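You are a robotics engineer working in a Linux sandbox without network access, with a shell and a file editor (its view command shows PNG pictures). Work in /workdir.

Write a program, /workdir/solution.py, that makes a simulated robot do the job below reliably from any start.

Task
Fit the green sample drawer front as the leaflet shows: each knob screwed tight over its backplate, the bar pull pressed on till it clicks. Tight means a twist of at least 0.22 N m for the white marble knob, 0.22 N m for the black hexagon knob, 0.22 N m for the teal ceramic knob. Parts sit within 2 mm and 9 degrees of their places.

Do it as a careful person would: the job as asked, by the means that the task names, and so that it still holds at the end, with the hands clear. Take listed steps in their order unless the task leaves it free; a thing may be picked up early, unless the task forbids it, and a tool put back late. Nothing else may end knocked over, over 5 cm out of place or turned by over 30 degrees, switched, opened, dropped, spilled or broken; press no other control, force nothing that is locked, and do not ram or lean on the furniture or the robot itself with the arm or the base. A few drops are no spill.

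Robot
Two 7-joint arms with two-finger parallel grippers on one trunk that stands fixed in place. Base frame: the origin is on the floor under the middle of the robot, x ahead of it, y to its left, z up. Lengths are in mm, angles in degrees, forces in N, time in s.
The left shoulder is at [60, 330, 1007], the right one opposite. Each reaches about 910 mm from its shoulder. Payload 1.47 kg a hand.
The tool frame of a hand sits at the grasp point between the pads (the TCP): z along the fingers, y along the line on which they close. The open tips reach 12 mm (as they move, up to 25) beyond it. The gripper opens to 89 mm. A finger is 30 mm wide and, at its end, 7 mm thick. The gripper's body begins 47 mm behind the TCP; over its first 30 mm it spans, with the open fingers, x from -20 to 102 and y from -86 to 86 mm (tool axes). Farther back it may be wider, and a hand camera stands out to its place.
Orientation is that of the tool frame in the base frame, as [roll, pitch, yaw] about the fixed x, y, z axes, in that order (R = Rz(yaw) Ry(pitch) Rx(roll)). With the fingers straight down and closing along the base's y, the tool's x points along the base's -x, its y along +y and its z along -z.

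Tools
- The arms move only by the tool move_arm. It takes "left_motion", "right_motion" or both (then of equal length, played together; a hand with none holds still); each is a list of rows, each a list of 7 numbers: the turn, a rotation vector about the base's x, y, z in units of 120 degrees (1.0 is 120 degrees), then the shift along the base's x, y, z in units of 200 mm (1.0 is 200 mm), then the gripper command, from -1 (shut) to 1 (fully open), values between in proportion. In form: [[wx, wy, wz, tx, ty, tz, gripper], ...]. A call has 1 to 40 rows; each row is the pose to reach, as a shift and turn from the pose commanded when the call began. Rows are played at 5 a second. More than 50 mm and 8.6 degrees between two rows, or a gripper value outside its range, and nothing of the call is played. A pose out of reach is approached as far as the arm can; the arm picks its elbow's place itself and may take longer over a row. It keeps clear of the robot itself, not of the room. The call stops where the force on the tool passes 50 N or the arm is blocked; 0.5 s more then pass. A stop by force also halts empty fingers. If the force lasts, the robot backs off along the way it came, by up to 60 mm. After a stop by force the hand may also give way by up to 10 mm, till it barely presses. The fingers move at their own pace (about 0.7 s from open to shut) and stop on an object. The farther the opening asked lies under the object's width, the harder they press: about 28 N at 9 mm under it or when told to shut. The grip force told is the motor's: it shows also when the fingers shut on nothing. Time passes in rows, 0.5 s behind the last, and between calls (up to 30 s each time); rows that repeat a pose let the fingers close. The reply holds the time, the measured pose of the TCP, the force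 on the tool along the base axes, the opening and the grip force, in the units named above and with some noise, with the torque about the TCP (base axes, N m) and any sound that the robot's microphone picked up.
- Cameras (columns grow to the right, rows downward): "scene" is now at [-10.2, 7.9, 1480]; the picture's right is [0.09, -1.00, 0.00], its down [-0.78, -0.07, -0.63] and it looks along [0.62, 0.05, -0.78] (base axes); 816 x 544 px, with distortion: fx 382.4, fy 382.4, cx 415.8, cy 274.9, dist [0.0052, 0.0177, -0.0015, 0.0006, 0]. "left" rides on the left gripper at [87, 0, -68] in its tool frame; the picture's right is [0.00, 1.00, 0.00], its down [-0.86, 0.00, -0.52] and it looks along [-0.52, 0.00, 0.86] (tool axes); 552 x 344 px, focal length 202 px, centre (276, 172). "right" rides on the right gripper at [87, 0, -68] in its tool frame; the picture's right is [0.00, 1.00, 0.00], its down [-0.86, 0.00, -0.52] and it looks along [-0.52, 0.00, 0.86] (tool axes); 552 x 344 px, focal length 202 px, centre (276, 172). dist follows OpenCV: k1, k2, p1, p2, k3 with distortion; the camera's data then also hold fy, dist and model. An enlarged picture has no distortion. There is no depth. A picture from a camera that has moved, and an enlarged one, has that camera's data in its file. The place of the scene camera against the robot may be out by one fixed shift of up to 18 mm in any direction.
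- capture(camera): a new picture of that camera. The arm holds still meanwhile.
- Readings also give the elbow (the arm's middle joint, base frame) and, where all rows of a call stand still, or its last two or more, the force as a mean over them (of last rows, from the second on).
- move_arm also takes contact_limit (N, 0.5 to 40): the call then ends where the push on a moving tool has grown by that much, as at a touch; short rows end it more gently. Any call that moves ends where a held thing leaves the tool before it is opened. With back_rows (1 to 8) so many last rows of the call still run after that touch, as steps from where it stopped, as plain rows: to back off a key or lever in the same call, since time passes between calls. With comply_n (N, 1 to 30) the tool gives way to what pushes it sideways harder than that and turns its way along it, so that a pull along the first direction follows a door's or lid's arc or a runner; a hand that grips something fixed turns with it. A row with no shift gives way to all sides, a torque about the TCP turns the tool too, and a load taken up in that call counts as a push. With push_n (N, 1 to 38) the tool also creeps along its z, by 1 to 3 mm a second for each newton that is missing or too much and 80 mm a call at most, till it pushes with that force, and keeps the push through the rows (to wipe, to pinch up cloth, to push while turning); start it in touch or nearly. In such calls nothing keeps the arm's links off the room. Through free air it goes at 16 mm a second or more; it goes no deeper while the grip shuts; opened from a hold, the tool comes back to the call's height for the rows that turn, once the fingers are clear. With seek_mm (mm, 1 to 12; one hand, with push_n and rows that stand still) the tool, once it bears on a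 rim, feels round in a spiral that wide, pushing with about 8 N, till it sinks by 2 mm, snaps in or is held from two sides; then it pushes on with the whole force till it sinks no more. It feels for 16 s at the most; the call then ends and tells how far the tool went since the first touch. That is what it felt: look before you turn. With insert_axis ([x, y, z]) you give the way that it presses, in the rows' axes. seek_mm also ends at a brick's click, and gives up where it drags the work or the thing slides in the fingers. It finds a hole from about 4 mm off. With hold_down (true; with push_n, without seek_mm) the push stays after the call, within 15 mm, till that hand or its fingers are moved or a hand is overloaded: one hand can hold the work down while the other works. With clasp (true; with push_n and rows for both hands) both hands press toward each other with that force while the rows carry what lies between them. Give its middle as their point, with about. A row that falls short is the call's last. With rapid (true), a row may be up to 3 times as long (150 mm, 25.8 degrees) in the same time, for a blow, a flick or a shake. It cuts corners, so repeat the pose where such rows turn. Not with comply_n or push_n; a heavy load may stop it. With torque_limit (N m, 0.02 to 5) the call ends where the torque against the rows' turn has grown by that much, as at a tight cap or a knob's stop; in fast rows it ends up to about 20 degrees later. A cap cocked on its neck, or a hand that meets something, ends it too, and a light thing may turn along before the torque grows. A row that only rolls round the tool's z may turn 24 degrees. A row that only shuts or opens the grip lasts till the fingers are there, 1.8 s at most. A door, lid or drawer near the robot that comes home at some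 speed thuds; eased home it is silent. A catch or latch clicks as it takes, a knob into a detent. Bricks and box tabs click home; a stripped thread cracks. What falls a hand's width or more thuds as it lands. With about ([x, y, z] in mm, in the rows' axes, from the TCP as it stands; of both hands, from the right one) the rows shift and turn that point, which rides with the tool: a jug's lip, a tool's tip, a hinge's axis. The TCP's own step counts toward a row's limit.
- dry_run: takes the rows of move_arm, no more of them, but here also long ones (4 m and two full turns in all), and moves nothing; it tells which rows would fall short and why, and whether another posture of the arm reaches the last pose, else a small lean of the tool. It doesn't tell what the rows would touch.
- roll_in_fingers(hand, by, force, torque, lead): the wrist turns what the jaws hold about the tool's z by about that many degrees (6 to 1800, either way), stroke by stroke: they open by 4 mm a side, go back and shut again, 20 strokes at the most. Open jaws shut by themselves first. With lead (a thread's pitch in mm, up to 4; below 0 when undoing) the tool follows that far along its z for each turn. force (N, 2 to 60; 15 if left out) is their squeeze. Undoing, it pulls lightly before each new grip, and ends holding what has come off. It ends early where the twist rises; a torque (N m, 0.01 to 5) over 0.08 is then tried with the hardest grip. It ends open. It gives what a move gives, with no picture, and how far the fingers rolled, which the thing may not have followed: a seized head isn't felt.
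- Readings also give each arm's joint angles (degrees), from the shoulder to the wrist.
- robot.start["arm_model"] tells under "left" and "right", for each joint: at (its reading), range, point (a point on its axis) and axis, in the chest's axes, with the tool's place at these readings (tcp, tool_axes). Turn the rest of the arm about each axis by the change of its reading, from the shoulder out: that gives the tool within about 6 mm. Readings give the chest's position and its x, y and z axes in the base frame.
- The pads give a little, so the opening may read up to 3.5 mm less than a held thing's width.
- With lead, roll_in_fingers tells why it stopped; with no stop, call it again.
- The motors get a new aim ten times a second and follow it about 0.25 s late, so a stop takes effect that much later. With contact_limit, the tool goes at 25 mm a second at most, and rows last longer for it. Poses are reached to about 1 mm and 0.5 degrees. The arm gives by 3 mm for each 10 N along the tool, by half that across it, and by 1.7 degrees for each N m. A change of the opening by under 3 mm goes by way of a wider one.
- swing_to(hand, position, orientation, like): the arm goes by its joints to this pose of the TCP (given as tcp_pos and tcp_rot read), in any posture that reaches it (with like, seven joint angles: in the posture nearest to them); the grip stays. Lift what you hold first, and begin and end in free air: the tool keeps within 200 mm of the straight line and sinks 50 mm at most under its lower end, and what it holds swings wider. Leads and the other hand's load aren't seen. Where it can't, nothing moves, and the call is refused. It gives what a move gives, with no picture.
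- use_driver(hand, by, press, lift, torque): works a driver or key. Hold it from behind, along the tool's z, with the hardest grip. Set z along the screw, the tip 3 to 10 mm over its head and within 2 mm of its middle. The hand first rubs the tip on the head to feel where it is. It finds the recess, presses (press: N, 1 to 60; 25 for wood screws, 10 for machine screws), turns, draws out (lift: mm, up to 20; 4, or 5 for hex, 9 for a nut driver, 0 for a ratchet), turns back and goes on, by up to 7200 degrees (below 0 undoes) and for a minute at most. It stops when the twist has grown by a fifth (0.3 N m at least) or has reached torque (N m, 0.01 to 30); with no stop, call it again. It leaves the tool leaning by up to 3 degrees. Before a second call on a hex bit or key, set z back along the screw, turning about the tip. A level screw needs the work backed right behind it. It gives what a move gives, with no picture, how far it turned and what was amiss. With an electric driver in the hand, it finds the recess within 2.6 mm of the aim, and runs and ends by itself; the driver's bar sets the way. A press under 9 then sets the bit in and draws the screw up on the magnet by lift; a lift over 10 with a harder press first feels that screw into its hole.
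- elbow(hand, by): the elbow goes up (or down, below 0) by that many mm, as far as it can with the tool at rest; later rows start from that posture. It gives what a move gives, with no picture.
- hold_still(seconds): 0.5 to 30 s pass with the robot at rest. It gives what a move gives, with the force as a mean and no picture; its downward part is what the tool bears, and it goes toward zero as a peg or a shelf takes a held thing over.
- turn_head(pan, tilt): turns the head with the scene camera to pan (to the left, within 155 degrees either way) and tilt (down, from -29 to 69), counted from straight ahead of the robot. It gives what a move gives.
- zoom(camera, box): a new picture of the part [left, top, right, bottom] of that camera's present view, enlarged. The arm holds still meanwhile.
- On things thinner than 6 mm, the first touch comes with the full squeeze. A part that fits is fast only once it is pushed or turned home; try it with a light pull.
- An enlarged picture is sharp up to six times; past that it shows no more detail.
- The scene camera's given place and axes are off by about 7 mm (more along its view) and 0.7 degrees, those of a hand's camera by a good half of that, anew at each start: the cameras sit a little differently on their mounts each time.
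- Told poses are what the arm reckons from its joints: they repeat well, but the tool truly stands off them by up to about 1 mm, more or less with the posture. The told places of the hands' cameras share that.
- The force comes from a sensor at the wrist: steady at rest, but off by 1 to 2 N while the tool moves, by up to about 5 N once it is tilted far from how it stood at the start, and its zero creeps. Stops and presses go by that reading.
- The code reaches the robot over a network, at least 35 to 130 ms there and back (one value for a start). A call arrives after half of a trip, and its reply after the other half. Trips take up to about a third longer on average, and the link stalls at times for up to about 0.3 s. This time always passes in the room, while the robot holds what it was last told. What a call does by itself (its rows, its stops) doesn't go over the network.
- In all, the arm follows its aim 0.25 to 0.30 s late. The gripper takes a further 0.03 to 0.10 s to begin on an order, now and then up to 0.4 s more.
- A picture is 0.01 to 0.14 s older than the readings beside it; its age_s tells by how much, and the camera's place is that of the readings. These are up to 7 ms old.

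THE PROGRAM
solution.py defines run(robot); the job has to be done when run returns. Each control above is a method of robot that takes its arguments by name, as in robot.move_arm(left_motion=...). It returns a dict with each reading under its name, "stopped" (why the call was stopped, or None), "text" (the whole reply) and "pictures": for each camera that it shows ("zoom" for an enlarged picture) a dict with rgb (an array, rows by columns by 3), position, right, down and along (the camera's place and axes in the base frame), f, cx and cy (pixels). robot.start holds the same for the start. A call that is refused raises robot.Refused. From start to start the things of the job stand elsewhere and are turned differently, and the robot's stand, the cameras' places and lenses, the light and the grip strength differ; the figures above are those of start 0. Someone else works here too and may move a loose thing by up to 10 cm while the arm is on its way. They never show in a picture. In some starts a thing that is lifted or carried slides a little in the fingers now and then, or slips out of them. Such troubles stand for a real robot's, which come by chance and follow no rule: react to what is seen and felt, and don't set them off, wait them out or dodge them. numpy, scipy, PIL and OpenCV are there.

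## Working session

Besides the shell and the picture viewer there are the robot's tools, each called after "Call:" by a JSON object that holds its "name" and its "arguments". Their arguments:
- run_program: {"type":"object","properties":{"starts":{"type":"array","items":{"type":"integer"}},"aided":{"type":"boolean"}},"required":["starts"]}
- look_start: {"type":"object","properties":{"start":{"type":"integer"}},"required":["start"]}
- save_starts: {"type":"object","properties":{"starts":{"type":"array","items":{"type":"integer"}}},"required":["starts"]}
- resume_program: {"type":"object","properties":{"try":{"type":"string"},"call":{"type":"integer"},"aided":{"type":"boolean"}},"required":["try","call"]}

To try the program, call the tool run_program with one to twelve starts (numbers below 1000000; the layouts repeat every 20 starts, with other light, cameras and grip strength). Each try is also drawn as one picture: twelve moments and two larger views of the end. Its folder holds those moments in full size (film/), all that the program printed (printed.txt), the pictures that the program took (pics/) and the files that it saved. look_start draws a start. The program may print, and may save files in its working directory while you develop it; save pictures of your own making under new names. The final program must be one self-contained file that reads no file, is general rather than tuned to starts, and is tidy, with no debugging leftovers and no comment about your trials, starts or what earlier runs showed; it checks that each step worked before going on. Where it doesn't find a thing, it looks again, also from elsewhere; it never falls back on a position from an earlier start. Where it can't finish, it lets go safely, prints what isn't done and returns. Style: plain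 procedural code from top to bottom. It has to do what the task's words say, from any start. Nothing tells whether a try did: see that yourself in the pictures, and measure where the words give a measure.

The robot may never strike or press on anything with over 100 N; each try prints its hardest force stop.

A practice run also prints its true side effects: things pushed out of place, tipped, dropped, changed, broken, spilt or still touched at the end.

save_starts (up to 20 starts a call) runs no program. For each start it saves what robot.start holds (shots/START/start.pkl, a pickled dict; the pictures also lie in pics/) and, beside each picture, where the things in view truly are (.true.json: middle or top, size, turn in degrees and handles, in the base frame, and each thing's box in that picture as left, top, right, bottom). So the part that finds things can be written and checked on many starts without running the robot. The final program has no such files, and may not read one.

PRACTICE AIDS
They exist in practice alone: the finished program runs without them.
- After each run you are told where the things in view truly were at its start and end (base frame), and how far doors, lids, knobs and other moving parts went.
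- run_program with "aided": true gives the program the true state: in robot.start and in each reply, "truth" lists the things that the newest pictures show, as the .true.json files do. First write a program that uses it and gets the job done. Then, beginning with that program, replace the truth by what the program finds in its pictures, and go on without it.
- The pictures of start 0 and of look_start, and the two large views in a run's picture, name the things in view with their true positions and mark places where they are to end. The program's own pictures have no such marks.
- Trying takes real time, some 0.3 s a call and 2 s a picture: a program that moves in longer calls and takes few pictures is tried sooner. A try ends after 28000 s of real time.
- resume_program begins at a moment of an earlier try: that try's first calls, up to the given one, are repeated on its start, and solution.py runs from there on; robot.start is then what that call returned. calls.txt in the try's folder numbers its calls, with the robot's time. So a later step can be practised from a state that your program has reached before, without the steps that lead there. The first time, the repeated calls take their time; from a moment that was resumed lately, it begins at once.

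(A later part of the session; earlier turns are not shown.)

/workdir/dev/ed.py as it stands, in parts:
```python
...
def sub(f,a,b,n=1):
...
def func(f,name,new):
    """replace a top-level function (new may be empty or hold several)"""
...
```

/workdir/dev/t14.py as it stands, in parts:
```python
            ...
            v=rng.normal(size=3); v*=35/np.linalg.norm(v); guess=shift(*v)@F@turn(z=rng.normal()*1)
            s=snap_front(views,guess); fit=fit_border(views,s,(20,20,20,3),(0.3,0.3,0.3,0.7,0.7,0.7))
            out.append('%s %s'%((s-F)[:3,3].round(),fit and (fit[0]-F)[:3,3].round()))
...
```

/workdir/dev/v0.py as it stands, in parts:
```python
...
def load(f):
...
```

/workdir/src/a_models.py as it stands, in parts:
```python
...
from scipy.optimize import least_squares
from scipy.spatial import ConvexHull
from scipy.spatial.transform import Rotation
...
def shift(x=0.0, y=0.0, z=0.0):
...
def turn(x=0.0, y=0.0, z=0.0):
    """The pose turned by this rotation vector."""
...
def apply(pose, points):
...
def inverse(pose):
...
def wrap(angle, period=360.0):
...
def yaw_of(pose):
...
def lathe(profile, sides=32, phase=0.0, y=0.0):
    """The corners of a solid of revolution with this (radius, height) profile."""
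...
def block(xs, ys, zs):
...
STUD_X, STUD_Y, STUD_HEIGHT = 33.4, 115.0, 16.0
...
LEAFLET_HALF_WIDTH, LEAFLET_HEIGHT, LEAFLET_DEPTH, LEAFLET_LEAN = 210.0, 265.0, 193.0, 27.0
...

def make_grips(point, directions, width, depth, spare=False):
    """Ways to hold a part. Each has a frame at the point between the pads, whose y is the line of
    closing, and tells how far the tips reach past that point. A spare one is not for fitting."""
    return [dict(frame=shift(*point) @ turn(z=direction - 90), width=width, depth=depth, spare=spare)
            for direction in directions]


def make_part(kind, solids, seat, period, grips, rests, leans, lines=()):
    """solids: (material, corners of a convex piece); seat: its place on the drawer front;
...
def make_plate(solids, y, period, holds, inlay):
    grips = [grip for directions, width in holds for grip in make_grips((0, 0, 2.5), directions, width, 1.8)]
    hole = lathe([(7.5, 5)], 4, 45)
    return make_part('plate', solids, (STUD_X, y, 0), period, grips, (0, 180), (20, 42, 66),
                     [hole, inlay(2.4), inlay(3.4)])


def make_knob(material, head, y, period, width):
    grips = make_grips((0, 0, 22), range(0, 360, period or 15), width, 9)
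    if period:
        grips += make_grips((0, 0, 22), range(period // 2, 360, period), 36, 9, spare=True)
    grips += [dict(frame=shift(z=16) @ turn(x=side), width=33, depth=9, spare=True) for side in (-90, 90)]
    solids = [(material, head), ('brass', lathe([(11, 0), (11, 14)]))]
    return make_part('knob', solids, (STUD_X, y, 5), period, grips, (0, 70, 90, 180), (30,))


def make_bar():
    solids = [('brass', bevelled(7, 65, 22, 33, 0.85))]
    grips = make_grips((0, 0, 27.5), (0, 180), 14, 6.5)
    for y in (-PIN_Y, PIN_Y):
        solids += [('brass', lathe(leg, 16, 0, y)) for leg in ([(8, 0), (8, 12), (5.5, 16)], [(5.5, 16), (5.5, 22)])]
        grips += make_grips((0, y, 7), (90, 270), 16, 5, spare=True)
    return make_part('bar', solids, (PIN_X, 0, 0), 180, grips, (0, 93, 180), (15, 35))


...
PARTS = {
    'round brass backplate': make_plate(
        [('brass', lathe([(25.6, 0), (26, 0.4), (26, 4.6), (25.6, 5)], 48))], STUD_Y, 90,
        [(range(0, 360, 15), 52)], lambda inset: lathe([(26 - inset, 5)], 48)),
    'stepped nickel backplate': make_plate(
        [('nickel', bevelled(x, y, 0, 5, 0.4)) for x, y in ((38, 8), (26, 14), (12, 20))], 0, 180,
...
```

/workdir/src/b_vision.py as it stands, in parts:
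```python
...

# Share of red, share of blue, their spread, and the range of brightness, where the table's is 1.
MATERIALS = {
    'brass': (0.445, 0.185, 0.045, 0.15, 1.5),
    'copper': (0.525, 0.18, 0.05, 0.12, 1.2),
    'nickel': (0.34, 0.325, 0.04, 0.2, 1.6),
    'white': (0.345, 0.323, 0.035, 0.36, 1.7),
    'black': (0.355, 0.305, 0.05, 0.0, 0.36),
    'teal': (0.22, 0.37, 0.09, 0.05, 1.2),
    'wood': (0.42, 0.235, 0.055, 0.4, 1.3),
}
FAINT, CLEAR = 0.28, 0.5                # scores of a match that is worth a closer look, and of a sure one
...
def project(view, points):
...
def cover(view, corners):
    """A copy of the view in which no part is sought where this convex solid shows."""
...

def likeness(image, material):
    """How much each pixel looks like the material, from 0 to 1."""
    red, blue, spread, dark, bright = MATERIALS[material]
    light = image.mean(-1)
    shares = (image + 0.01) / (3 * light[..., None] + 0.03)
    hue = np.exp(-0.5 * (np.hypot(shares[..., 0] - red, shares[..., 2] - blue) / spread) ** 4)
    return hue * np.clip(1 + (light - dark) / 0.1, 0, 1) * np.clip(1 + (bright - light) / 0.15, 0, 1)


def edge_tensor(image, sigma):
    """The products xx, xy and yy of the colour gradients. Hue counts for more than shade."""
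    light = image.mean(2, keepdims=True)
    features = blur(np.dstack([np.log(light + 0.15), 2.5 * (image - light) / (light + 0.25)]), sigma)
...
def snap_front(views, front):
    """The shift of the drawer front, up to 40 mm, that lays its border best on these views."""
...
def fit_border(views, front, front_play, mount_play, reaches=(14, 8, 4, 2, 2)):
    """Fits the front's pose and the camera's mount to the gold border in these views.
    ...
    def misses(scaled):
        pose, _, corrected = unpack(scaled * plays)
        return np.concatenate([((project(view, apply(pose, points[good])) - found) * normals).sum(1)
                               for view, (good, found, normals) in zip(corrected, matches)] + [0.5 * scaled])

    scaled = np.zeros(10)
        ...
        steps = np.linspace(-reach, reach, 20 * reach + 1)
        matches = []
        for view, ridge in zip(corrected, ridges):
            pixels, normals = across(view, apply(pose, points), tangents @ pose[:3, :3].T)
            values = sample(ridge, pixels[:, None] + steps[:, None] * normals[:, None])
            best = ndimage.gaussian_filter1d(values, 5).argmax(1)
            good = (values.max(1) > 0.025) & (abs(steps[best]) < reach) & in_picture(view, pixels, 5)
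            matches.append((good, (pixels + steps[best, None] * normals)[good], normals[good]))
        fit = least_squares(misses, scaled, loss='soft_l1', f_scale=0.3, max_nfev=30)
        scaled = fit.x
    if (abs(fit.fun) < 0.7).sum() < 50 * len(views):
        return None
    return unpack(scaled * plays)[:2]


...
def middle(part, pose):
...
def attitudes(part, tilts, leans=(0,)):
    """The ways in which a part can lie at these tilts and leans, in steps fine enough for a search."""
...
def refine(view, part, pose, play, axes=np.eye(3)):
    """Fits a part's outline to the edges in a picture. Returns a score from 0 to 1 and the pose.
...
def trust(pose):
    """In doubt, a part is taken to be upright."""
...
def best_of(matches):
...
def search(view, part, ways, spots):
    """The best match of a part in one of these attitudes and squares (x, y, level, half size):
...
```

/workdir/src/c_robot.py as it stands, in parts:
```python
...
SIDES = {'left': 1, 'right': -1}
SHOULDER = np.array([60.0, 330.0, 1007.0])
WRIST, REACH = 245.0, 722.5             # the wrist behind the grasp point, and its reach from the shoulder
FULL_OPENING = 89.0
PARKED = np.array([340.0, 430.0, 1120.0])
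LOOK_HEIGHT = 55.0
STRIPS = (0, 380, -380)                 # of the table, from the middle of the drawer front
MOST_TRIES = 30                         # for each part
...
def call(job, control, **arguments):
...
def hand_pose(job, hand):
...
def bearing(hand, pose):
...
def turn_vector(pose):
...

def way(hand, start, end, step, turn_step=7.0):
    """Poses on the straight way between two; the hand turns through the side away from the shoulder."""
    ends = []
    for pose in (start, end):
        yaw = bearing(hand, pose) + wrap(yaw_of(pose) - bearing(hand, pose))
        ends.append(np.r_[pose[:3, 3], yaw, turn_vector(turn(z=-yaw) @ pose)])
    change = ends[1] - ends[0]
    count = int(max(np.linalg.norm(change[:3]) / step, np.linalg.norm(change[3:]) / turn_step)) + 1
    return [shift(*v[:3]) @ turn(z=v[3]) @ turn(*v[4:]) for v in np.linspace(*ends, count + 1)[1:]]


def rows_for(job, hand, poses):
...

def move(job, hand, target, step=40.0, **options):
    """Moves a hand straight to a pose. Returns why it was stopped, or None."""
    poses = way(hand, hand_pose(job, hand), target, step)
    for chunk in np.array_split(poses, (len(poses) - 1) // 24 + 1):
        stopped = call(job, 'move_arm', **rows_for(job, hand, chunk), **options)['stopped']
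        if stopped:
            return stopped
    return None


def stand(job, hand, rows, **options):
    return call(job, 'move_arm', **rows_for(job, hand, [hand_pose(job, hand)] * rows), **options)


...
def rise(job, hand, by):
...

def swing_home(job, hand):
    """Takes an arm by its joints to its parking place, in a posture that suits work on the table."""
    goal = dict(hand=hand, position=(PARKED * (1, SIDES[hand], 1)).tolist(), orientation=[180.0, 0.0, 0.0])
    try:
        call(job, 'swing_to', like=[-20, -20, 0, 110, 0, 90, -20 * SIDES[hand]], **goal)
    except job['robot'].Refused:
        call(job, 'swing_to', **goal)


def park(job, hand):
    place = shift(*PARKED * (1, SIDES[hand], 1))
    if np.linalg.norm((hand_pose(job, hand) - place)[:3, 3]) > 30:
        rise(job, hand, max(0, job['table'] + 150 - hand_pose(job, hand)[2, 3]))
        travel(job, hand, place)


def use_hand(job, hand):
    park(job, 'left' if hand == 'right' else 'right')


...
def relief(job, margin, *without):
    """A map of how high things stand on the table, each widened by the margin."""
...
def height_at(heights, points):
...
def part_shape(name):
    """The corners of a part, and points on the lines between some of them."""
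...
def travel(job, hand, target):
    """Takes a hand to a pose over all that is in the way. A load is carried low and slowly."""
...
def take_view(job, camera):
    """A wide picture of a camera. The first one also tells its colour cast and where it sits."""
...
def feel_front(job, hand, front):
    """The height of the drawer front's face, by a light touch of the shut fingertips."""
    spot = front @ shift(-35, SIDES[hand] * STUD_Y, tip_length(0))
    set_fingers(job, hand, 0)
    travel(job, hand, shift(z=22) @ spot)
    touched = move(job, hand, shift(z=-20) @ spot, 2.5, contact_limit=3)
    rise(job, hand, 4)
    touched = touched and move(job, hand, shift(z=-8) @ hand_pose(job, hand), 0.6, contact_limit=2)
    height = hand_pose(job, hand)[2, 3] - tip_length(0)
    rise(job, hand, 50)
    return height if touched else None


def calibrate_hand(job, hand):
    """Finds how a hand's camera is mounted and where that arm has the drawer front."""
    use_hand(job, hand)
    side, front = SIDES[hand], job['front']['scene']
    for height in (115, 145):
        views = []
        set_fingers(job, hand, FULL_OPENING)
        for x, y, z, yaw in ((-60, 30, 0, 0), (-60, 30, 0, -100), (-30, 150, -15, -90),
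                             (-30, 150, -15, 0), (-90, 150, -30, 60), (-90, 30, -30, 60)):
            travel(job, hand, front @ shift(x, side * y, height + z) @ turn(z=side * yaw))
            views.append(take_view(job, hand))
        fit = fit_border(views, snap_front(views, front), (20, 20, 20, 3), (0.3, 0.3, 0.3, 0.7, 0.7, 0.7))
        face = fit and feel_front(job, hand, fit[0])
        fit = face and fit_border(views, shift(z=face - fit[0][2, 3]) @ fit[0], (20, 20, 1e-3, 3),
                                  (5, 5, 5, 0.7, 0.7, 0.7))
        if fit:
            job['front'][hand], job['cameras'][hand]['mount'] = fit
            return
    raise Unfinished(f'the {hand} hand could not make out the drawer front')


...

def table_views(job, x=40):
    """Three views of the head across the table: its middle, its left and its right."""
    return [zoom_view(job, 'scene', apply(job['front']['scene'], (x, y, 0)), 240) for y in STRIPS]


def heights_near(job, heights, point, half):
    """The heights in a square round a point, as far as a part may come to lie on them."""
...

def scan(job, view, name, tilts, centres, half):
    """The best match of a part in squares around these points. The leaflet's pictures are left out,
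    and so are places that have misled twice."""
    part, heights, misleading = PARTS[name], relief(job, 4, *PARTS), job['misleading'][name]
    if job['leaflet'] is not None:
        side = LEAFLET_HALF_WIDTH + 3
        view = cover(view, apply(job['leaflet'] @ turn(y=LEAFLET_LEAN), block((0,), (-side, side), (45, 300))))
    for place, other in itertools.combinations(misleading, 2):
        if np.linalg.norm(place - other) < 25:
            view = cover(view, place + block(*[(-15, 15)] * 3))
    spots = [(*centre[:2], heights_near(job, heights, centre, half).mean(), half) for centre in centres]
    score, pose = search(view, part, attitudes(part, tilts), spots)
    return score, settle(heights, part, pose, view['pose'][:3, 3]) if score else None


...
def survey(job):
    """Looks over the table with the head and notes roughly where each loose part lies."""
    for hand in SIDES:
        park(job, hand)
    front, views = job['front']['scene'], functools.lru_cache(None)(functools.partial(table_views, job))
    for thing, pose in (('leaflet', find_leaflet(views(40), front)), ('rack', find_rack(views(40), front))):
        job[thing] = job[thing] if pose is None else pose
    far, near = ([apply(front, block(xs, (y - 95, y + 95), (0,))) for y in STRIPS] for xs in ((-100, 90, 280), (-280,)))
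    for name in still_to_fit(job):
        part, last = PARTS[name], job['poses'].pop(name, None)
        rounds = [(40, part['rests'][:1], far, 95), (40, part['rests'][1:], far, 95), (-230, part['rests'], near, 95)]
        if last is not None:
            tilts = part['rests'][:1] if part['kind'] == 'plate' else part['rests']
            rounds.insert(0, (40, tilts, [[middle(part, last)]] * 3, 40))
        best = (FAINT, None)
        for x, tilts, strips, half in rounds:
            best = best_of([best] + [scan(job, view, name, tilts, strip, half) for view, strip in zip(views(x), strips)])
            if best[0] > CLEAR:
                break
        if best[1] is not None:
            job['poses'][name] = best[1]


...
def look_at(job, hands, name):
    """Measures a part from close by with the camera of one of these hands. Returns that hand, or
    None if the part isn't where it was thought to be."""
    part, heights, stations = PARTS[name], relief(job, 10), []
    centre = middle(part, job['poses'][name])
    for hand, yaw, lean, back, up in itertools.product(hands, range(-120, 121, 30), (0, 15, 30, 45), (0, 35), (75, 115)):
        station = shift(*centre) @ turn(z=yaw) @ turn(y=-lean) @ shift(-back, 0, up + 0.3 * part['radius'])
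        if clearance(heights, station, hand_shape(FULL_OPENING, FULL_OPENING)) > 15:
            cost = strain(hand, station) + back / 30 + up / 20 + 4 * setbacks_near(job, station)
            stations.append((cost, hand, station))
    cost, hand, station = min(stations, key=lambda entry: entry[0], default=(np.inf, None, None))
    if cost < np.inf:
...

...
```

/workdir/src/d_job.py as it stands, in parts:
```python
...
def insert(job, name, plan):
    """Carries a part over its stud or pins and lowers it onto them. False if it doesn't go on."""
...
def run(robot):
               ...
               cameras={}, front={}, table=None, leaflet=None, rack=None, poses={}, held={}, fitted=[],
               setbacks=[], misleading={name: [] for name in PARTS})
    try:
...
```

View /tmp/m.png

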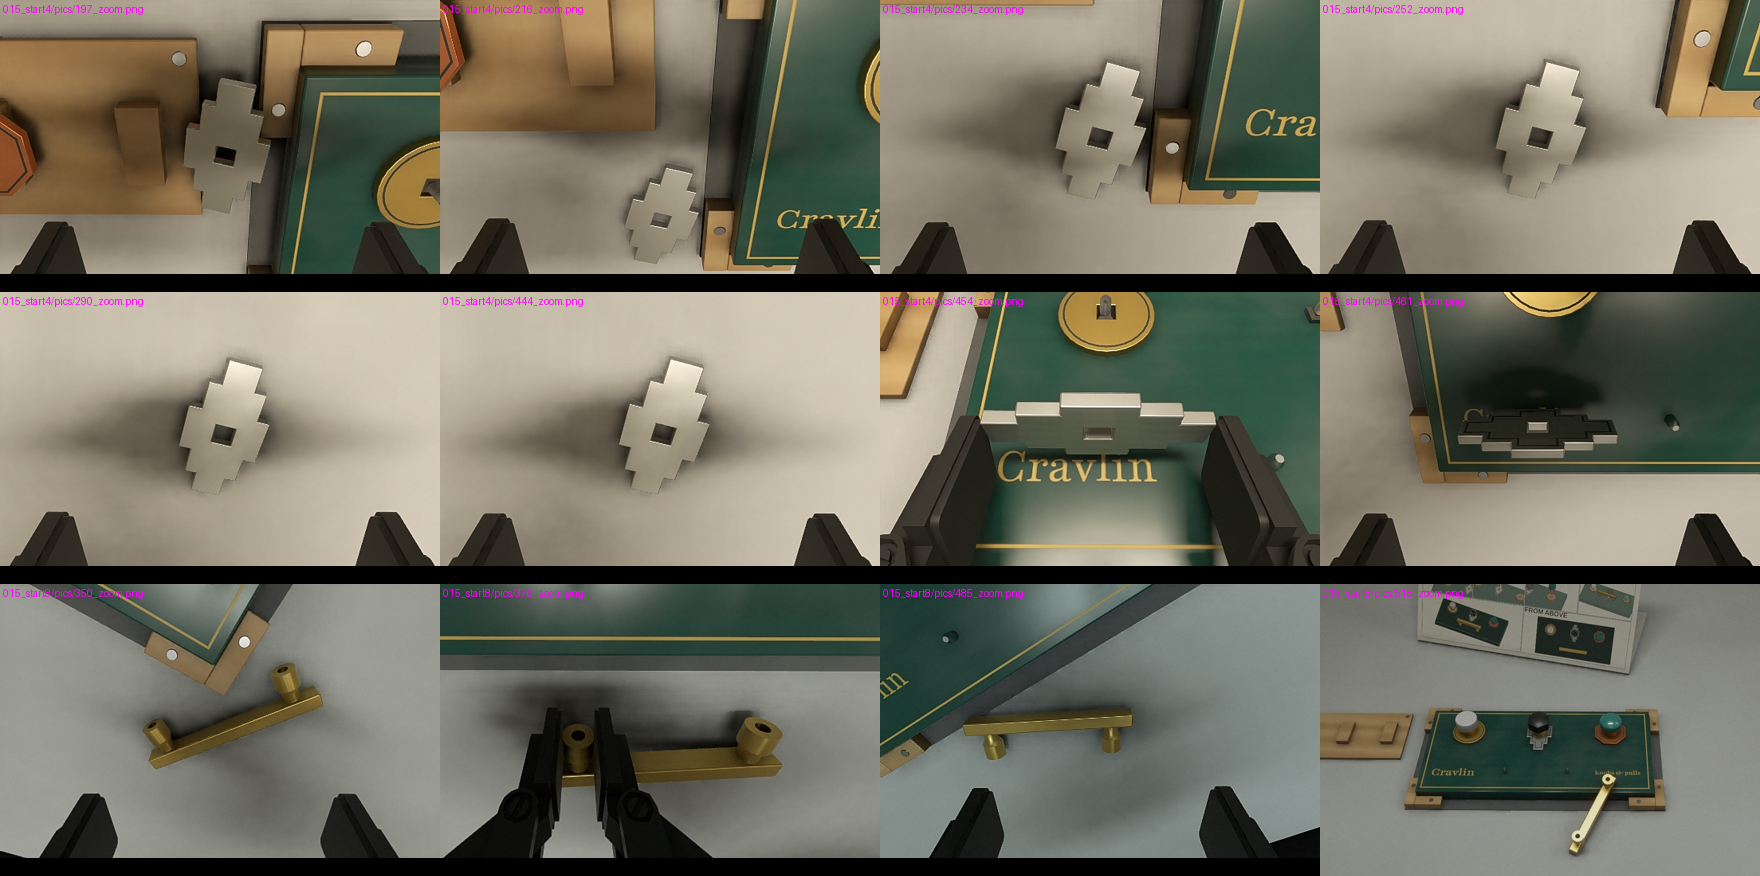

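```bash
cd /workdir; cat > /tmp/g.py <<'E'
import sys; sys.path.insert(0,'dev')
exec(open('src/a_models.py').read()+open('src/b_vision.py').read())
from PIL import Image
import pickle,glob
j=pickle.load(open(sorted(glob.glob('runs/015_start8/job_*.pkl'))[-1],'rb'))
w=j['cameras']['scene']['white']; print(w)
f=sorted(glob.glob('runs/015_start8/pics/*_zoom.png'))[-6]
im=np.array(Image.open(f).convert('RGB'))/w; s=im.shape[1]/440
for t in np.linspace(0,1,12):
    x,y=(np.array([287,200])*(1-t)+np.array([255,262])*t)*s
    p=im[int(y)-1:int(y)+2,int(x)-1:int(x)+2].reshape(-1,3).mean(0); print(p.mean().round(2),(p/p.sum()).round(3),(p*w).round())
E
python3 /tmp/g.py; cat dev/t10.py dev/t11.py; cat dev/kin.py | head -60
```

```text
[154. 156. 149.]
1.22 [0.374 0.354 0.273] [211. 202. 149.]
0.95 [0.418 0.367 0.215] [182. 162.  91.]
1.3 [0.371 0.352 0.277] [223. 214. 161.]
1.33 [0.364 0.351 0.285] [223. 218. 169.]
1.34 [0.362 0.349 0.289] [225. 220. 174.]
1.34 [0.359 0.348 0.293] [223. 219. 176.]
1.36 [0.358 0.347 0.295] [226. 221. 180.]
1.36 [0.355 0.347 0.298] [223. 221. 181.]
1.37 [0.355 0.346 0.299] [225. 222. 184.]
1.39 [0.352 0.342 0.306] [225. 222. 189.]
1.4 [0.349 0.343 0.308] [225. 225. 192.]
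0.93 [0.419 0.365 0.216] [181. 159.  90.]
from common import *
import v0
G=build('a_models','b_vision','c_robot','d_job'); globals().update(G)
np.set_printoptions(precision=1,suppress=True,linewidth=200)
cal=pickle.load(open('/tmp/cal.pkl','rb'))
G['park']=lambda *a:None; G['can_follow']=lambda *a:True
for fn in ('use_hand','set_fingers','rise','move'): G[fn]=lambda *a,**k:None
G['travel']=lambda j,h,t:print('   travel',h,t[:3,3],yaw_of(t).round(),tilt_of(t).round())
for s,L in logs((3,8,17)):
    w,m,f=cal[s]['scene']; T=L[-1][2]
    vs=[make_view(p['zoom'],w,m) for tag,p,_,r in L if tag=='survey']
    G['table_views']=lambda j:[vs[1],vs[0],vs[2]]
    job=dict(front=dict(scene=f,left=f,right=f),table=740.,leaflet=None,rack=None,poses={},held={},fitted=[],setbacks=[],misleading={n:[] for n in PARTS})
    t0=time.time(); survey(job); print(s,'survey',round(time.time()-t0,1))
    for tag,p,TT,r in L:
        for n in PARTS:
            if tag.startswith('look ') and tname(n) in tag:
                h='left' if 'plate' in tag else 'right'; w,m,_=cal[s][h]; P=true_pose(G,n,TT[tname(n)])
                e0=job['poses'][n][:3,3]-P[:3,3]; t0=time.time()
                sc,pose=measure(job,make_view(p['zoom'],w,m),n); t1=time.time()
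                job['poses'][n]=pose; pl=make_plan(job,n); t2=time.time()
                print('  ',n[:6],e0,round(float(sc),2),pose[:3,3]-P[:3,3],tilt_of(pose).round(1),round(t1-t0,1),round(t2-t1,1),pl and (pl['hand'],pl['seats'],pl['lean']))
    n='stepped nickel backplate'
    for y,z,t in ((207,4,6),(205,4,25),(195,8,-30),(230,7,15)):
        job['poses'][n]=f@shift(20,y,z-24)@turn(x=t); t0=time.time(); pl=make_plan(job,n); print('  gap',y,pl and (pl['hand'],pl['seats'],pl['lean'],pl['width']),round(time.time()-t0,1))
        t0=time.time(); drag_clear(job,n); print('   to',job['setbacks'].pop()[:3,3],round(time.time()-t0,1))
from common import *
import v0
G=build('a_models','b_vision','c_robot','d_job'); globals().update(G)
np.set_printoptions(precision=1,suppress=True,linewidth=200)
cal=pickle.load(open('/tmp/cal.pkl','rb'))
G['park']=lambda *a:None
_scan=scan; S={}
def scan(job,view,name,tilts,*a):
    r=_scan(job,view,name,tilts,*a); S.setdefault(name,[]).append(round(float(r[0]),2)); return r
G['scan']=scan
for s,L in logs():
    w,m,f=cal[s]['scene']; T={}
    for x in L: T.update(x[2])
    vs=[make_view(p['zoom'],w,m) for tag,p,_,r in L if tag=='survey']
    G['table_views']=lambda j:[vs[1],vs[0],vs[2]]
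    job=dict(front=dict(scene=f,left=f,right=f),table=740.,leaflet=None,rack=None,poses={},held={},fitted=[],setbacks=[],misleading={n:[] for n in PARTS})
    S.clear(); t0=time.time(); survey(job); print(s,'survey',round(time.time()-t0,1))
    for n in PARTS:
        P=true_pose(G,n,T[tname(n)]); print('   ',n[:6],S[n],job['poses'][n][:3,3]-P[:3,3] if n in job['poses'] else None)
import numpy as np, pickle
from scipy.spatial.transform import Rotation as Rot
from scipy.optimize import least_squares
def fk(m,q):
    R=np.eye(3);t=np.zeros(3);pts=[]
    for a,p,q0,qi in zip(m['axis'],m['point'],m['at'],q):
        a=np.array(a);a=a/np.linalg.norm(a);p=np.array(p)
        pts.append(R@p+t)
        Ri=Rot.from_rotvec(a*np.radians(qi-q0)).as_matrix()
        t=t+R@(p-Ri@p);R=R@Ri
    return R@np.array(m['tcp'])+t+[0,0,1007], R@np.array(m['tool_axes']).T, np.array(pts)+[0,0,1007]
def ik(m,p,R,q0):
    def f(q):
        P,Q,_=fk(m,q)
        return np.r_[P-p,Rot.from_matrix(Q@R.T).as_rotvec()*300,(q-q0)*0.002]
    rg=np.array(m['range'])
    r=least_squares(f,q0,bounds=(rg[:,0],rg[:,1]))
    return r.x,np.linalg.norm(r.fun[:6])
def down(yaw): return Rot.from_euler('xyz',[180,0,yaw],degrees=True).as_matrix()
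if __name__=='__main__':
    s=pickle.load(open('/workdir/shots/0/start.pkl','rb'))
    np.set_printoptions(precision=1,suppress=True)
    for h,sg in(('left',1),('right',-1)):
        m=s['arm_model'][h]
        print(h,fk(m,[0,0,0,90,0,90,0]))
        for z in (780,800,850,900):
          for r in (650,700,710,720,730):
            q,e=ik(m,np.array([60+r,330*sg,z]),down(0),np.array([0,30,0,120,0,90,0.]))
            print(z,r,q,round(e,1))
```

```bash
cd /workdir; grep -B8 -A3 "travel FAILED left at \[662.1" runs/015_start4/detail.txt | cut -c1-250; grep -B7 -A3 "travel FAILED left at \[422.9" runs/015_start8/detail.txt | cut -c1-250; grep -B5 "travel FAILED left at \[529.9" runs/015_start15/detail.txt | cut -c1-250; python3 -c "
import pickle
s=pickle.load(open('shots/0/start.pkl','rb')); print(s['arm_model']['left'])"
```

```text
      . 898.1 move l {'left_motion': 4} pos [546.0, 201.4, 851.9] rot [164.7, 22.2, 5.4] F [0.0, 0.5, -0.4] open 88.8  
[ 898  0.1] take False open 88.8
      . 899.3 move l {'left_motion': 3} pos [543.9, 201.8, 876.3] rot [164.7, 21.8, 5.4] F [-0.2, 0.7, 0.1] open 88.8   SHORT [175.2, -70.5, -135.6, 36.6, 161.5, -95.1, -152.2]
      . 902.1 move l {'left_motion': 10} pos [339.9, 429.3, 1119.4] rot [179.9, -0.2, 0.1] F [0.0, 0.7, 0.0] open 88.8  
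      . 902.9 move l {'left_motion': 1} pos [340.0, 430.4, 1120.3] rot [179.9, 0.0, 0.2] F [-0.1, 0.5, -0.2] open 88.8  
[ 903 17.5] survey 0.86 lf [823. 123.] -5 rack True ste [832 238 765] t179 | cop [658 430 755] t3 | whi [ 719 -240  739] t2 | bla [ 589 -397  739] t1 | tea [ 574 -192  739] t1 | bar [ 482 -100  740] t1
      . 924.1 move l {'left_motion': 14} pos [661.4, 288.4, 911.7] rot [179.9, -11.0, -0.2] F [-0.2, 0.7, 0.2] open 88.8   SHORT [172.5, -72.1, -103.0, 29.4, 106.1, -89.0, -159.0]
      . 925.0 move l {'left_motion': 4} pos [662.1, 288.5, 909.5] rot [179.9, -11.0, -0.2] F [0.0, 0.7, 0.0] open 88.8   SHORT [171.3, -75.0, -91.4, 31.3, 94.9, -91.8, -157.4]
[ 925  0.1] travel FAILED left at [662.1 288.5 909.5] for [776.2 238.  837.4] open 88.8
[ 925  0.2] look_at steppe None 0.00 [832.4 238.  765.3] err [261.4  17.  -21.2] tilt 179.5/90 yaw 63.1
      . 926.0 move l {'left_motion': 1} pos [662.4, 288.2, 909.6] rot [179.9, -11.1, -0.3] F [-0.1, 0.9, 0.2] open 88.8  
      . 929.0 move l {'left_motion': 11} pos [339.9, 429.7, 1120.3] rot [-180.0, -0.3, 0.1] F [-0.4, 0.7, -0.1] open 88.8  
      . 1039.0 move l {'left_motion': 1} pos [402.3, 36.9, 790.5] rot [179.6, 23.8, -62.8] F [0.6, -0.2, 0.9] open 33.6  
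      . 1040.8 move l {'left_motion': 6, 'contact_limit': 5} pos [402.4, 37.4, 768.8] rot [-180.0, 23.6, -62.6] F [0.3, 0.2, 0.9] open 33.6  
      . 1042.4 move l {'left_motion': 3} pos [402.3, 37.1, 769.2] rot [-180.0, 23.5, -62.7] F [0.6, -0.7, 2.0] open 16.1  
[1042  0.1] take True open 16.1
      . 1043.6 move l {'left_motion': 3} pos [402.6, 37.9, 810.1] rot [179.9, 23.6, -62.7] F [0.9, -0.1, -0.5] open 16.1  
      . 1047.8 move l {'left_motion': 14} pos [422.0, 18.2, 810.7] rot [-179.1, -64.9, -41.9] F [0.0, 0.8, -1.0] open 16.1   SHORT [124.3, 44.8, -70.8, 151.6, 175.8, 48.5, -132.4]
      . 1048.7 move l {'left_motion': 3} pos [422.9, 18.0, 809.8] rot [-178.9, -65.0, -42.1] F [0.7, 0.2, -0.8] open 16.1   SHORT [128.5, 55.0, -71.5, 151.8, 175.4, 49.7, -121.4]
[1049  0.1] travel FAILED left at [422.9  18.  809.8] for [423.7  17.2 774.5] open 16.1
      . 1050.1 move l {'left_motion': 3} pos [422.5, 18.1, 809.1] rot [-178.9, -65.0, -42.1] F [0.4, -0.1, 0.7] open 34.4  
      . 1051.5 move l {'left_motion': 4} pos [422.3, 18.4, 864.2] rot [-179.0, -64.9, -42.1] F [0.6, 0.1, 0.5] open 34.4  
[1052  0.1] put_down False [470.4  40.4 799.6]
      . 29.7 move l {'left_motion': 4} pos [467.8, 67.5, 851.6] rot [-179.8, 0.0, 60.0] F [0.2, -0.3, 0.5] open 88.8  
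      . 30.4 move l {'left_motion': 1} pos [467.7, 67.4, 853.0] rot [-179.9, 0.0, 60.5] F [0.3, 0.0, 0.2] open 88.8  
      . 32.5 move l {'left_motion': 3} pos [467.7, 67.5, 852.9] rot [-179.9, 0.0, 60.5] F [-0.1, -0.3, 0.6] open 0.0  
      . 35.0 move l {'left_motion': 9} pos [529.8, 148.5, 815.9] rot [179.8, 0.1, 1.5] F [0.0, -0.1, 0.6] open 0.0  
      . 35.7 move l {'left_motion': 1} pos [529.9, 149.4, 788.1] rot [179.9, 0.0, 1.6] F [-4.2, 3.3, 15.9] open 0.0  
[  36  0.1] travel FAILED left at [529.9 149.4 788.1] for [529.2 148.8 781. ] open 0.0
{'at': [64.66, -35.72, -36.65, 124.17, -20.5, 86.04, -145.01], 'range': [[-175.0, 175.0], [-116.0, 118.0], [-175.0, 175.0], [-3.0, 181.0], [-175.0, 175.0], [-95.0, 178.0], [-175.0, 175.0]], 'point': [[60.0, 330.0, 0.0], [60.0, 330.0, 0.0], [-13.2, 484.6, 237.9], [29.7, 467.1, 262.5], [329.3, 290.5, 311.5], [329.3, 290.5, 311.5], [391.7, 247.0, 214.5]], 'axis': [[0.0, 0.0, -1.0], [0.9038, 0.428, 0.0], [0.2499, -0.5277, -0.8119], [0.5177, 0.7814, -0.3485], [-0.8174, 0.572, 0.0685], [0.5734, 0.8192, 0.001], [-0.0011, -0.0004, 1.0]], 'slides': [False, False, False, False, False, False, False], 'tcp': [391.8, 247.0, 64.7], 'tool_axes': [[-1.0, 0.0001, -0.0011], [0.0001, 1.0, 0.0004], [0.0011, 0.0004, -1.0]]}
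```

```bash
cd /workdir; cp -r src /tmp/src_015; python3 - <<'E'
import sys; sys.path.insert(0,'dev')
from ed import *
# ---- models
sub(A,'from scipy.spatial import ConvexHull','from scipy.spatial import ConvexHull, cKDTree')
func(A,'make_grips','''
def make_grips(point, directions, width, depth, *uses):
    """Ways to hold a part. Each has a frame at the point between the pads, whose y is the line of
    closing, and tells how far the tips reach past that point and what it is good for besides
    moving the part: to 'fit' it, or to 'pass' it to the other hand."""
    return [dict(frame=shift(*point) @ turn(z=direction - 90), width=width, depth=depth, uses=uses)
            for direction in directions]
''')
sub(A,'''    grips = [grip for directions, width in holds for grip in make_grips((0, 0, 2.5), directions, width, 1.8)]
''','''    grips = [grip for directions, width in holds
             for grip in make_grips((0, 0, 2.5), directions, width, 1.8, 'fit', 'pass')]
''')
func(A,'make_knob','''
def make_knob(material, head, y, period, width):
    grips = make_grips((0, 0, 22), range(0, 360, period or 15), width, 9, 'fit')
    grips += make_grips((0, 0, 5), range(0, 360, 15), 22, 5, 'pass')
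    if period:
        grips += make_grips((0, 0, 22), range(period // 2, 360, period), 36, 9)
    solids = [(material, head), ('brass', lathe([(11, 0), (11, 14)]))]
    return make_part('knob', solids, (STUD_X, y, 5), period, grips, (0, 70, 90, 180), (30,))
''')
sub(A,"(0, 180), 14, 6.5)","(0, 180), 14, 6.5, 'fit')")
sub(A,"(90, 270), 16, 5, spare=True)","(90, 270), 16, 5, 'pass')")
# ---- vision
sub(B,'''# Share of red, share of blue, their spread, and the range of brightness, where the table's is 1.
MATERIALS = {
    'brass': (0.445, 0.185, 0.045, 0.15, 1.5),
    'copper': (0.525, 0.18, 0.05, 0.12, 1.2),
    'nickel': (0.34, 0.325, 0.04, 0.2, 1.6),
    'white': (0.345, 0.323, 0.035, 0.36, 1.7),
    'black': (0.355, 0.305, 0.05, 0.0, 0.36),
    'teal': (0.22, 0.37, 0.09, 0.05, 1.2),
    'wood': (0.42, 0.235, 0.055, 0.4, 1.3),
}''','''# Share of red, share of blue, their spread, the range of brightness, where the table's is 1, and
# how far a paler highlight counts.
MATERIALS = {
    'brass': (0.445, 0.185, 0.045, 0.15, 1.6, 0.7),
    'copper': (0.525, 0.18, 0.05, 0.12, 1.5, 0.7),
    'nickel': (0.34, 0.325, 0.04, 0.2, 1.6, 0),
    'white': (0.345, 0.323, 0.035, 0.36, 1.7, 0),
    'black': (0.355, 0.305, 0.05, 0.0, 0.36, 0),
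    'teal': (0.22, 0.37, 0.09, 0.05, 1.2, 0),
    'wood': (0.42, 0.235, 0.055, 0.4, 1.3, 0),
}''')
func(B,'likeness','''
def likeness(image, material):
    """How much each pixel looks like the material, from 0 to 1."""
    red, blue, spread, dark, bright, gloss = MATERIALS[material]
    light = image.mean(-1)
    reds, blues = ((image[..., channel] + 0.01) / (3 * light + 0.03) for channel in (0, 2))
    hue = 0
    for weight, wash in [(1, 0)] + [(gloss, np.clip(light - 0.55, 0, 0.8))] * (gloss > 0):
        gap = np.hypot(reds - red - wash * (1 / 3 - red), blues - blue - wash * (1 / 3 - blue))
        hue = np.maximum(hue, weight * np.exp(-0.5 * (gap / spread) ** 4))
    return hue * np.clip(1 + (light - dark) / 0.1, 0, 1) * np.clip(1 + (bright - light) / 0.15, 0, 1)
''')
sub(B,'''        return np.concatenate([((project(view, apply(pose, points[good])) - found) * normals).sum(1)
                               for view, (good, found, normals) in zip(corrected, matches)] + [0.5 * scaled])
''','''        gaps = np.concatenate([((project(view, apply(pose, points[good])) - found) * normals).sum(1)
                               for view, (good, found, normals) in zip(corrected, matches)])
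        return np.r_[gaps / (1 + (gaps / 0.5) ** 2) ** 0.25, 0.5 * scaled]
''')
sub(B,"least_squares(misses, scaled, loss='soft_l1', f_scale=0.3, max_nfev=30)","least_squares(misses, scaled, max_nfev=30)")
sub(B,"(abs(fit.fun) < 0.7).sum() < 50 * len(views)","(abs(fit.fun) < 0.55).sum() < 50 * len(views)")
# ---- robot
sub(C,'''PARKED = np.array([340.0, 430.0, 1120.0])
''','''PARKED = np.array([340.0, 430.0, 1120.0])
MEETING = np.array([470.0, 0.0, 150.0])     # where the hands pass a part, over the table
''')
func(C,'move','''
def move(job, hand, target, step=40.0, **options):
    """Moves a hand straight to a pose. Returns why it was stopped, or None."""
    poses = way(hand, hand_pose(job, hand), target, step)
    for chunk in np.array_split(poses, (len(poses) - 1) // 24 + 1):
        between = inverse(hand_pose(job, hand)) @ chunk[0]
        if np.linalg.norm(between[:3, 3]) > 48 or np.linalg.norm(turn_vector(between)) > 8.4:
            return 'the arm has fallen behind'
        stopped = call(job, 'move_arm', **rows_for(job, hand, chunk), **options)['stopped']
        if stopped:
            return stopped
    return None
''')
sub(C,"def way(hand, start, end, step, turn_step=7.0):","def way(hand, start, end, step, turn_step=6.0):")
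func(C,'strain','''
def strain(hand, pose, most_pitch=71, most_roll=32):
    """How awkward a pose is for an arm; infinite where it is out of the question."""
    shoulder = SHOULDER * (1, SIDES[hand], 1)
    distance = np.linalg.norm(apply(pose, (0, 0, WRIST)) - shoulder)
    yaw = wrap(yaw_of(pose) - bearing(hand, pose))
    pitch, roll = np.degrees([np.arctan2(-pose[2, 0], pose[2, 2]), np.arcsin(np.clip(pose[2, 1], -1, 1))])
    if not (280 < distance < REACH and abs(yaw) < 160 and -most_pitch < pitch < 37 and abs(roll) < most_roll):
        return np.inf
    return (pitch / 15) ** 2 + (roll / 8) ** 2 + (yaw / 70) ** 2 + (max(distance - 660, 0) / 30) ** 2
''')
func(C,'swing_home','''
def swing_home(job, hand):
    """Takes an arm by its joints to its parking place, in a posture that suits work on the table."""
    goal = dict(hand=hand, position=(PARKED * (1, SIDES[hand], 1)).tolist(), orientation=[180.0, 0.0, 0.0])
    try:
        call(job, 'swing_to', like=[-20, -20, 0, 110, 0, 90, -20 * SIDES[hand]], **goal)
    except job['robot'].Refused:
        call(job, 'swing_to', **goal)
    job['postures'][hand] = np.array(job['readings'][hand + '_joint angles'])
''')
func(C,'park','''
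def park(job, hand):
    """Takes a hand out of the way, and unwinds its arm if that has got into an odd posture."""
    place = shift(*PARKED * (1, SIDES[hand], 1))
    if np.linalg.norm((hand_pose(job, hand) - place)[:3, 3]) > 30:
        rise(job, hand, max(0, job['table'] + 150 - hand_pose(job, hand)[2, 3]))
        travel(job, hand, place)
        if abs(job['readings'][hand + '_joint angles'] - job['postures'][hand]).max() > 60:
            swing_home(job, hand)
''')
func(C,'use_hand','''
def other_hand(hand):
    return 'left' if hand == 'right' else 'right'


def use_hand(job, hand):
    park(job, other_hand(hand))
''')
sub(C,'''    travel(job, hand, shift(z=22) @ spot)
    touched = move(job, hand, shift(z=-20) @ spot, 2.5, contact_limit=3)''','''    travel(job, hand, shift(z=30) @ spot)
    touched = move(job, hand, shift(z=-25) @ spot, 2.5, contact_limit=3)''')
sub(C,'''        fit = fit_border(views, snap_front(views, front), (20, 20, 20, 3), (0.3, 0.3, 0.3, 0.7, 0.7, 0.7))
''','''        mount_play = (5, 5, 5, 0.7, 0.7, 0.7)
        fit = fit_border(views, snap_front(views, front), (20, 20, 40, 3), mount_play)
''')
sub(C,'''(20, 20, 1e-3, 3),
                                  (5, 5, 5, 0.7, 0.7, 0.7))''','''(20, 20, 1e-3, 3), mount_play)''')
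sub(C,'''def table_views(job, x=40):''','''def follow_front(job, hand):
    """Notes where a hand over the drawer front now has it; the front has some play in its jig."""
    fit = fit_border([take_view(job, hand)], job['front'][hand], (3, 3, 1, 0.5), [1e-3] * 6, (6, 3, 2))
    if fit:
        job['front'][hand] = shift(z=(job['front'][hand] - fit[0])[2, 3]) @ fit[0]


def table_views(job, x=40):''')
sub(C,'''def scan(job, view, name, tilts, centres, half):
    """The best match of a part in squares around these points. The leaflet's pictures are left out,
    and so are places that have misled twice."""
    part, heights, misleading = PARTS[name], relief(job, 4, *PARTS), job['misleading'][name]
    if job['leaflet'] is not None:
        side = LEAFLET_HALF_WIDTH + 3
        view = cover(view, apply(job['leaflet'] @ turn(y=LEAFLET_LEAN), block((0,), (-side, side), (45, 300))))
''','''def without_leaflet(job, view):
    """A view in which the leaflet's pictures aren't taken for parts."""
    if job['leaflet'] is None:
        return view
    side = LEAFLET_HALF_WIDTH + 3
    return cover(view, apply(job['leaflet'] @ turn(y=LEAFLET_LEAN), block((0,), (-side, side), (45, 300))))


def scan(job, view, name, tilts, centres, half):
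    """The best match of a part in squares around these points, but not at places that have misled twice."""
    part, heights, misleading = PARTS[name], relief(job, 4, *PARTS), job['misleading'][name]
    view = without_leaflet(job, view)
''')
func(C,'measure','''
def steadiness(heights, name, pose):
    """How well a part could lie in a pose: 1 if it is borne on all sides of its middle."""
    points = apply(pose, part_shape(name))
    gaps = points[:, 2] - height_at(heights, points)
    sides = (points - middle(PARTS[name], pose)) @ lathe([(1, 0)], 12).T > -3
    hovering = max(gaps[side].min() for side in sides.T)
    return np.interp(hovering, (2.5, 8), (1, 0.55)) * np.interp(gaps.min(), (-5, -2), (0.88, 1))


def measure(job, view, name):
    """The score and the pose of a part near its noted place, however it lies there."""
    part, expected, heights = PARTS[name], job['poses'][name], relief(job, 1, name)
    centre, view = middle(part, expected), without_leaflet(job, view)
    levels, counts = np.unique(heights_near(job, heights, centre, 45), return_counts=True)
    spots = [(*centre[:2], level, 30) for level in levels[counts > 0.03 * counts.sum()]]
    matches = []
    for leans in ((0,), part['leans']):
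        found = [match for match in [search(view, part, attitudes(part, part['rests'], leans), spots)] if match[0]]
        for start in [expected] + [pose for _, pose in found]:
            score, pose = refine(view, part, start, (5, 5, 6, 15, 15, 15))
            found.append((0.97 * score * trust(pose), pose))
        matches += [(score * steadiness(heights, name, pose), pose) for score, pose in found]
        if best_of(matches)[0] > (0.85 if part['kind'] == 'plate' else 0.65):
            break
    return best_of(matches)
''')
sub(C,'''    for hand, yaw, lean, back, up in itertools.product(hands, range(-120, 121, 30), (0, 15, 30, 45), (0, 35), (75, 115)):
''','''    for hand, yaw, lean, back, up in itertools.product(
            hands, range(-120, 121, 30), (0, 15, 30, 45), (0, 35), (75, 115)):
''')
sub(C,'''            best = best_of([best] + [scan(job, view, name, tilts, strip, half) for view, strip in zip(views(x), strips)])
''','''            for view, strip in zip(views(x), strips):
                best = best_of([best, scan(job, view, name, tilts, strip, half)])
''')
sub(D,"setbacks=[], misleading","postures={}, setbacks=[], misleading")
E
sed -i 's/(20,20,20,3),(0.3,0.3,0.3,0.7,0.7,0.7)/(20,20,40,3),(5,5,5,0.7,0.7,0.7)/' dev/t14.py; python3 dev/t14.py | cut -c1-170; grep -h "swin" runs/015_start4/detail.txt | head -3; grep -n swing runs/015_start4/calls.txt
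```

```text
runs/012_start1 [-1.  1. -2.] [-0. -0.  8.] | [3. 5. 3.] [-0. -0.  8.] | [ 0.  4. -2.] [-0.  1.  0.] | [ 1.  1. -4.] [-0.  1.  0.]
runs/012_start11 [-1.  1. -1.] [  0.   0. -12.] | [-3. -1. -3.] [  0.   0. -12.] | [-1.  3.  6.] [0. 2. 2.] | [-2.  3.  5.] [0. 2. 2.]
runs/012_start12 [ 3. -5.  4.] [0. 0. 7.] | [ 2. -4.  3.] [0. 0. 7.] | [ 2. -2.  8.] [0. 0. 2.] | [-2.  1. 10.] [0. 0. 2.]
runs/012_start14 [ 4. -4.  2.] [ 0. -0.  6.] | [ 4. -4.  1.] [ 0. -0.  6.] | [ 2.  1. -5.] [-0.  0. -5.] | [ 1.  1. -4.] [-0.  0. -5.]
runs/012_start16 [-1. -2.  2.] [0. 0. 0.] | [ 2. -2.  5.] [0. 0. 0.] | [4. 2. 5.] [-0.  0. -1.] | [4. 5. 5.] [-0.  0. -1.]
runs/012_start17 [ 1. -1.  3.] [-0.  0. -2.] | [ 3. -2.  1.] [-0.  0. -2.] | [ 2. -0. -1.] [ 1.  1. -5.] | [-1. -1. -2.] [ 1.  1. -5.]
runs/012_start18 [ 4. -2.  4.] [-0.  0.  1.] | [ 4. -1.  3.] [-0.  0.  1.] | [2. 6. 5.] [-0.  0. -3.] | [3. 6. 7.] [ 0.  0. -3.]
runs/012_start2 [-4.  6.  1.] [-0. -0.  5.] | [4. 6. 4.] [-0. -0.  5.] | [-0. -2.  6.] [ 0.  1. -3.] | [-3. -1.  5.] [ 0.  1. -2.]
runs/012_start4 [-1. -3.  1.] [-0.  0. -5.] | [ 1. -2. -0.] [-0.  0. -5.] | [4. 2. 4.] [ -1.  -0. -10.] | [ 6. -5.  4.] [ -1.  -0. -10.]
runs/012_start5 [-2.  2. -2.] [-0.  0. -2.] | [-0.  3. -3.] [-0.  0. -2.] | [ 2.  2. -4.] [ 0.  1. -2.] | [ 1.  1. -2.] [ 0.  1. -2.]
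runs/012_start7 [ 3. -1.  5.] [-0. -0. -2.] | [ 3. -1.  6.] [-0. -0. -2.] | [ 3. -1.  5.] [0. 1. 6.] | [-0. -1.  6.] [0. 1. 6.]
runs/012_start9 [-4.  6. -2.] [ 0.  0. -1.] | [2. 2. 5.] [ 0.  0. -1.] | [ 2. -2.  4.] [ 0. -1. -2.] | [ 2. -0.  3.] [ 0. -1. -2.]
runs/015_start10 [-2.  2. -1.] [-0.  0. -8.] | [-2.  2. -3.] [-0.  0. -8.] | [ 3.  4. -2.] [ 1.  0. -8.] | [ 2.  2. -2.] [ 1.  0. -8.]
runs/015_start11 [-3.  1. -5.] [-0.  0. -3.] | [-4.  0. -3.] [-0.  0. -3.] | [-4.  1.  7.] [-0.  1.  1.] | [-1.  3.  5.] [-0.  1.  1.]
runs/015_start13 [ 2. -1. -4.] [-0.  0. -4.] | [-1. -3. -7.] [-0.  0. -4.] | [2. 4. 1.] [1. 1. 0.] | [3. 3. 3.] [1. 1. 0.]
runs/015_start15 [ 5. -4. -5.] [ 0. -0.  7.] | [ 2. -4. -3.] [ 0. -0.  7.] | [ 3. -5. -2.] [-0. -0. -2.] | [ 3. -4. -3.] [-0. -0. -2.]
runs/015_start17 [ 2. -3.  1.] [-0. -0.  3.] | [ 2. -4.  4.] [-0. -0.  3.] | [-0. -1. -2.] [ 1.  1. -1.] | [ 1. -1. -2.] [ 1.  1. -1.]
runs/015_start19 [ 1.  2. -3.] [ 0. -0. -2.] | [ 1. -2. -2.] [ 0. -0. -2.] | [ 1.  3. -0.] [-0.  0. -5.] | [3. 1. 0.] [-0.  0. -5.]
runs/015_start2 [1. 5. 5.] [ 0. -0. -2.] | [4. 3. 4.] [ 0. -0. -2.] | [ 0. -0.  7.] [ 0.  1. 12.] | [ 1. -1.  5.] [ 0.  1. 12.]
runs/015_start4 [-2. -3.  3.] [ 0. -0. -7.] | [-0. -3.  1.] [ 0. -0. -7.] | [6. 4. 7.] [-1. -0.  9.] | [6. 4. 6.] [-1. -0.  9.]
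runs/015_start6 [1. 1. 2.] [ 0. -0.  3.] | [-0.  0.  2.] [ 0. -0.  3.] | [ 2. -0.  5.] [ 1.  1. -3.] | [1. 2. 4.] [ 1.  1. -3.]
runs/015_start8 [-1.  1.  1.] [ 0. -0. -6.] | [-0.  1. -4.] [ 0. -0. -6.] | [ 2. -2.  7.] [ 0. -0. 10.] | [-3. -3.  9.] [ 0. -0. 10.]
      . 3.9 swin l {'like': [-20, -20, 0, 110, 0, 90, -20], 'position': [340.0, 430.0, 1120.0], 'orientation': [180.0, 0.0, 0.0]} pos [340.2, 430.2, 1119.9] rot [-180.0, -0.2, -0.2] F [-0.1, 0.0, -0.1] open 88.8  
      . 7.3 swin r {'like': [-20, -20, 0, 110, 0, 90, 20], 'position': [340.0, -430.0, 1120.0], 'orientation': [180.0, 0.0, 0.0]} pos [339.9, -430.3, 1119.4] rot [-179.9, -0.2, -0.2] F [0.2, -0.1, 0.2] open 88.8  
1:1 3.9 s swing_to
2:2 7.3 s swing_to
```

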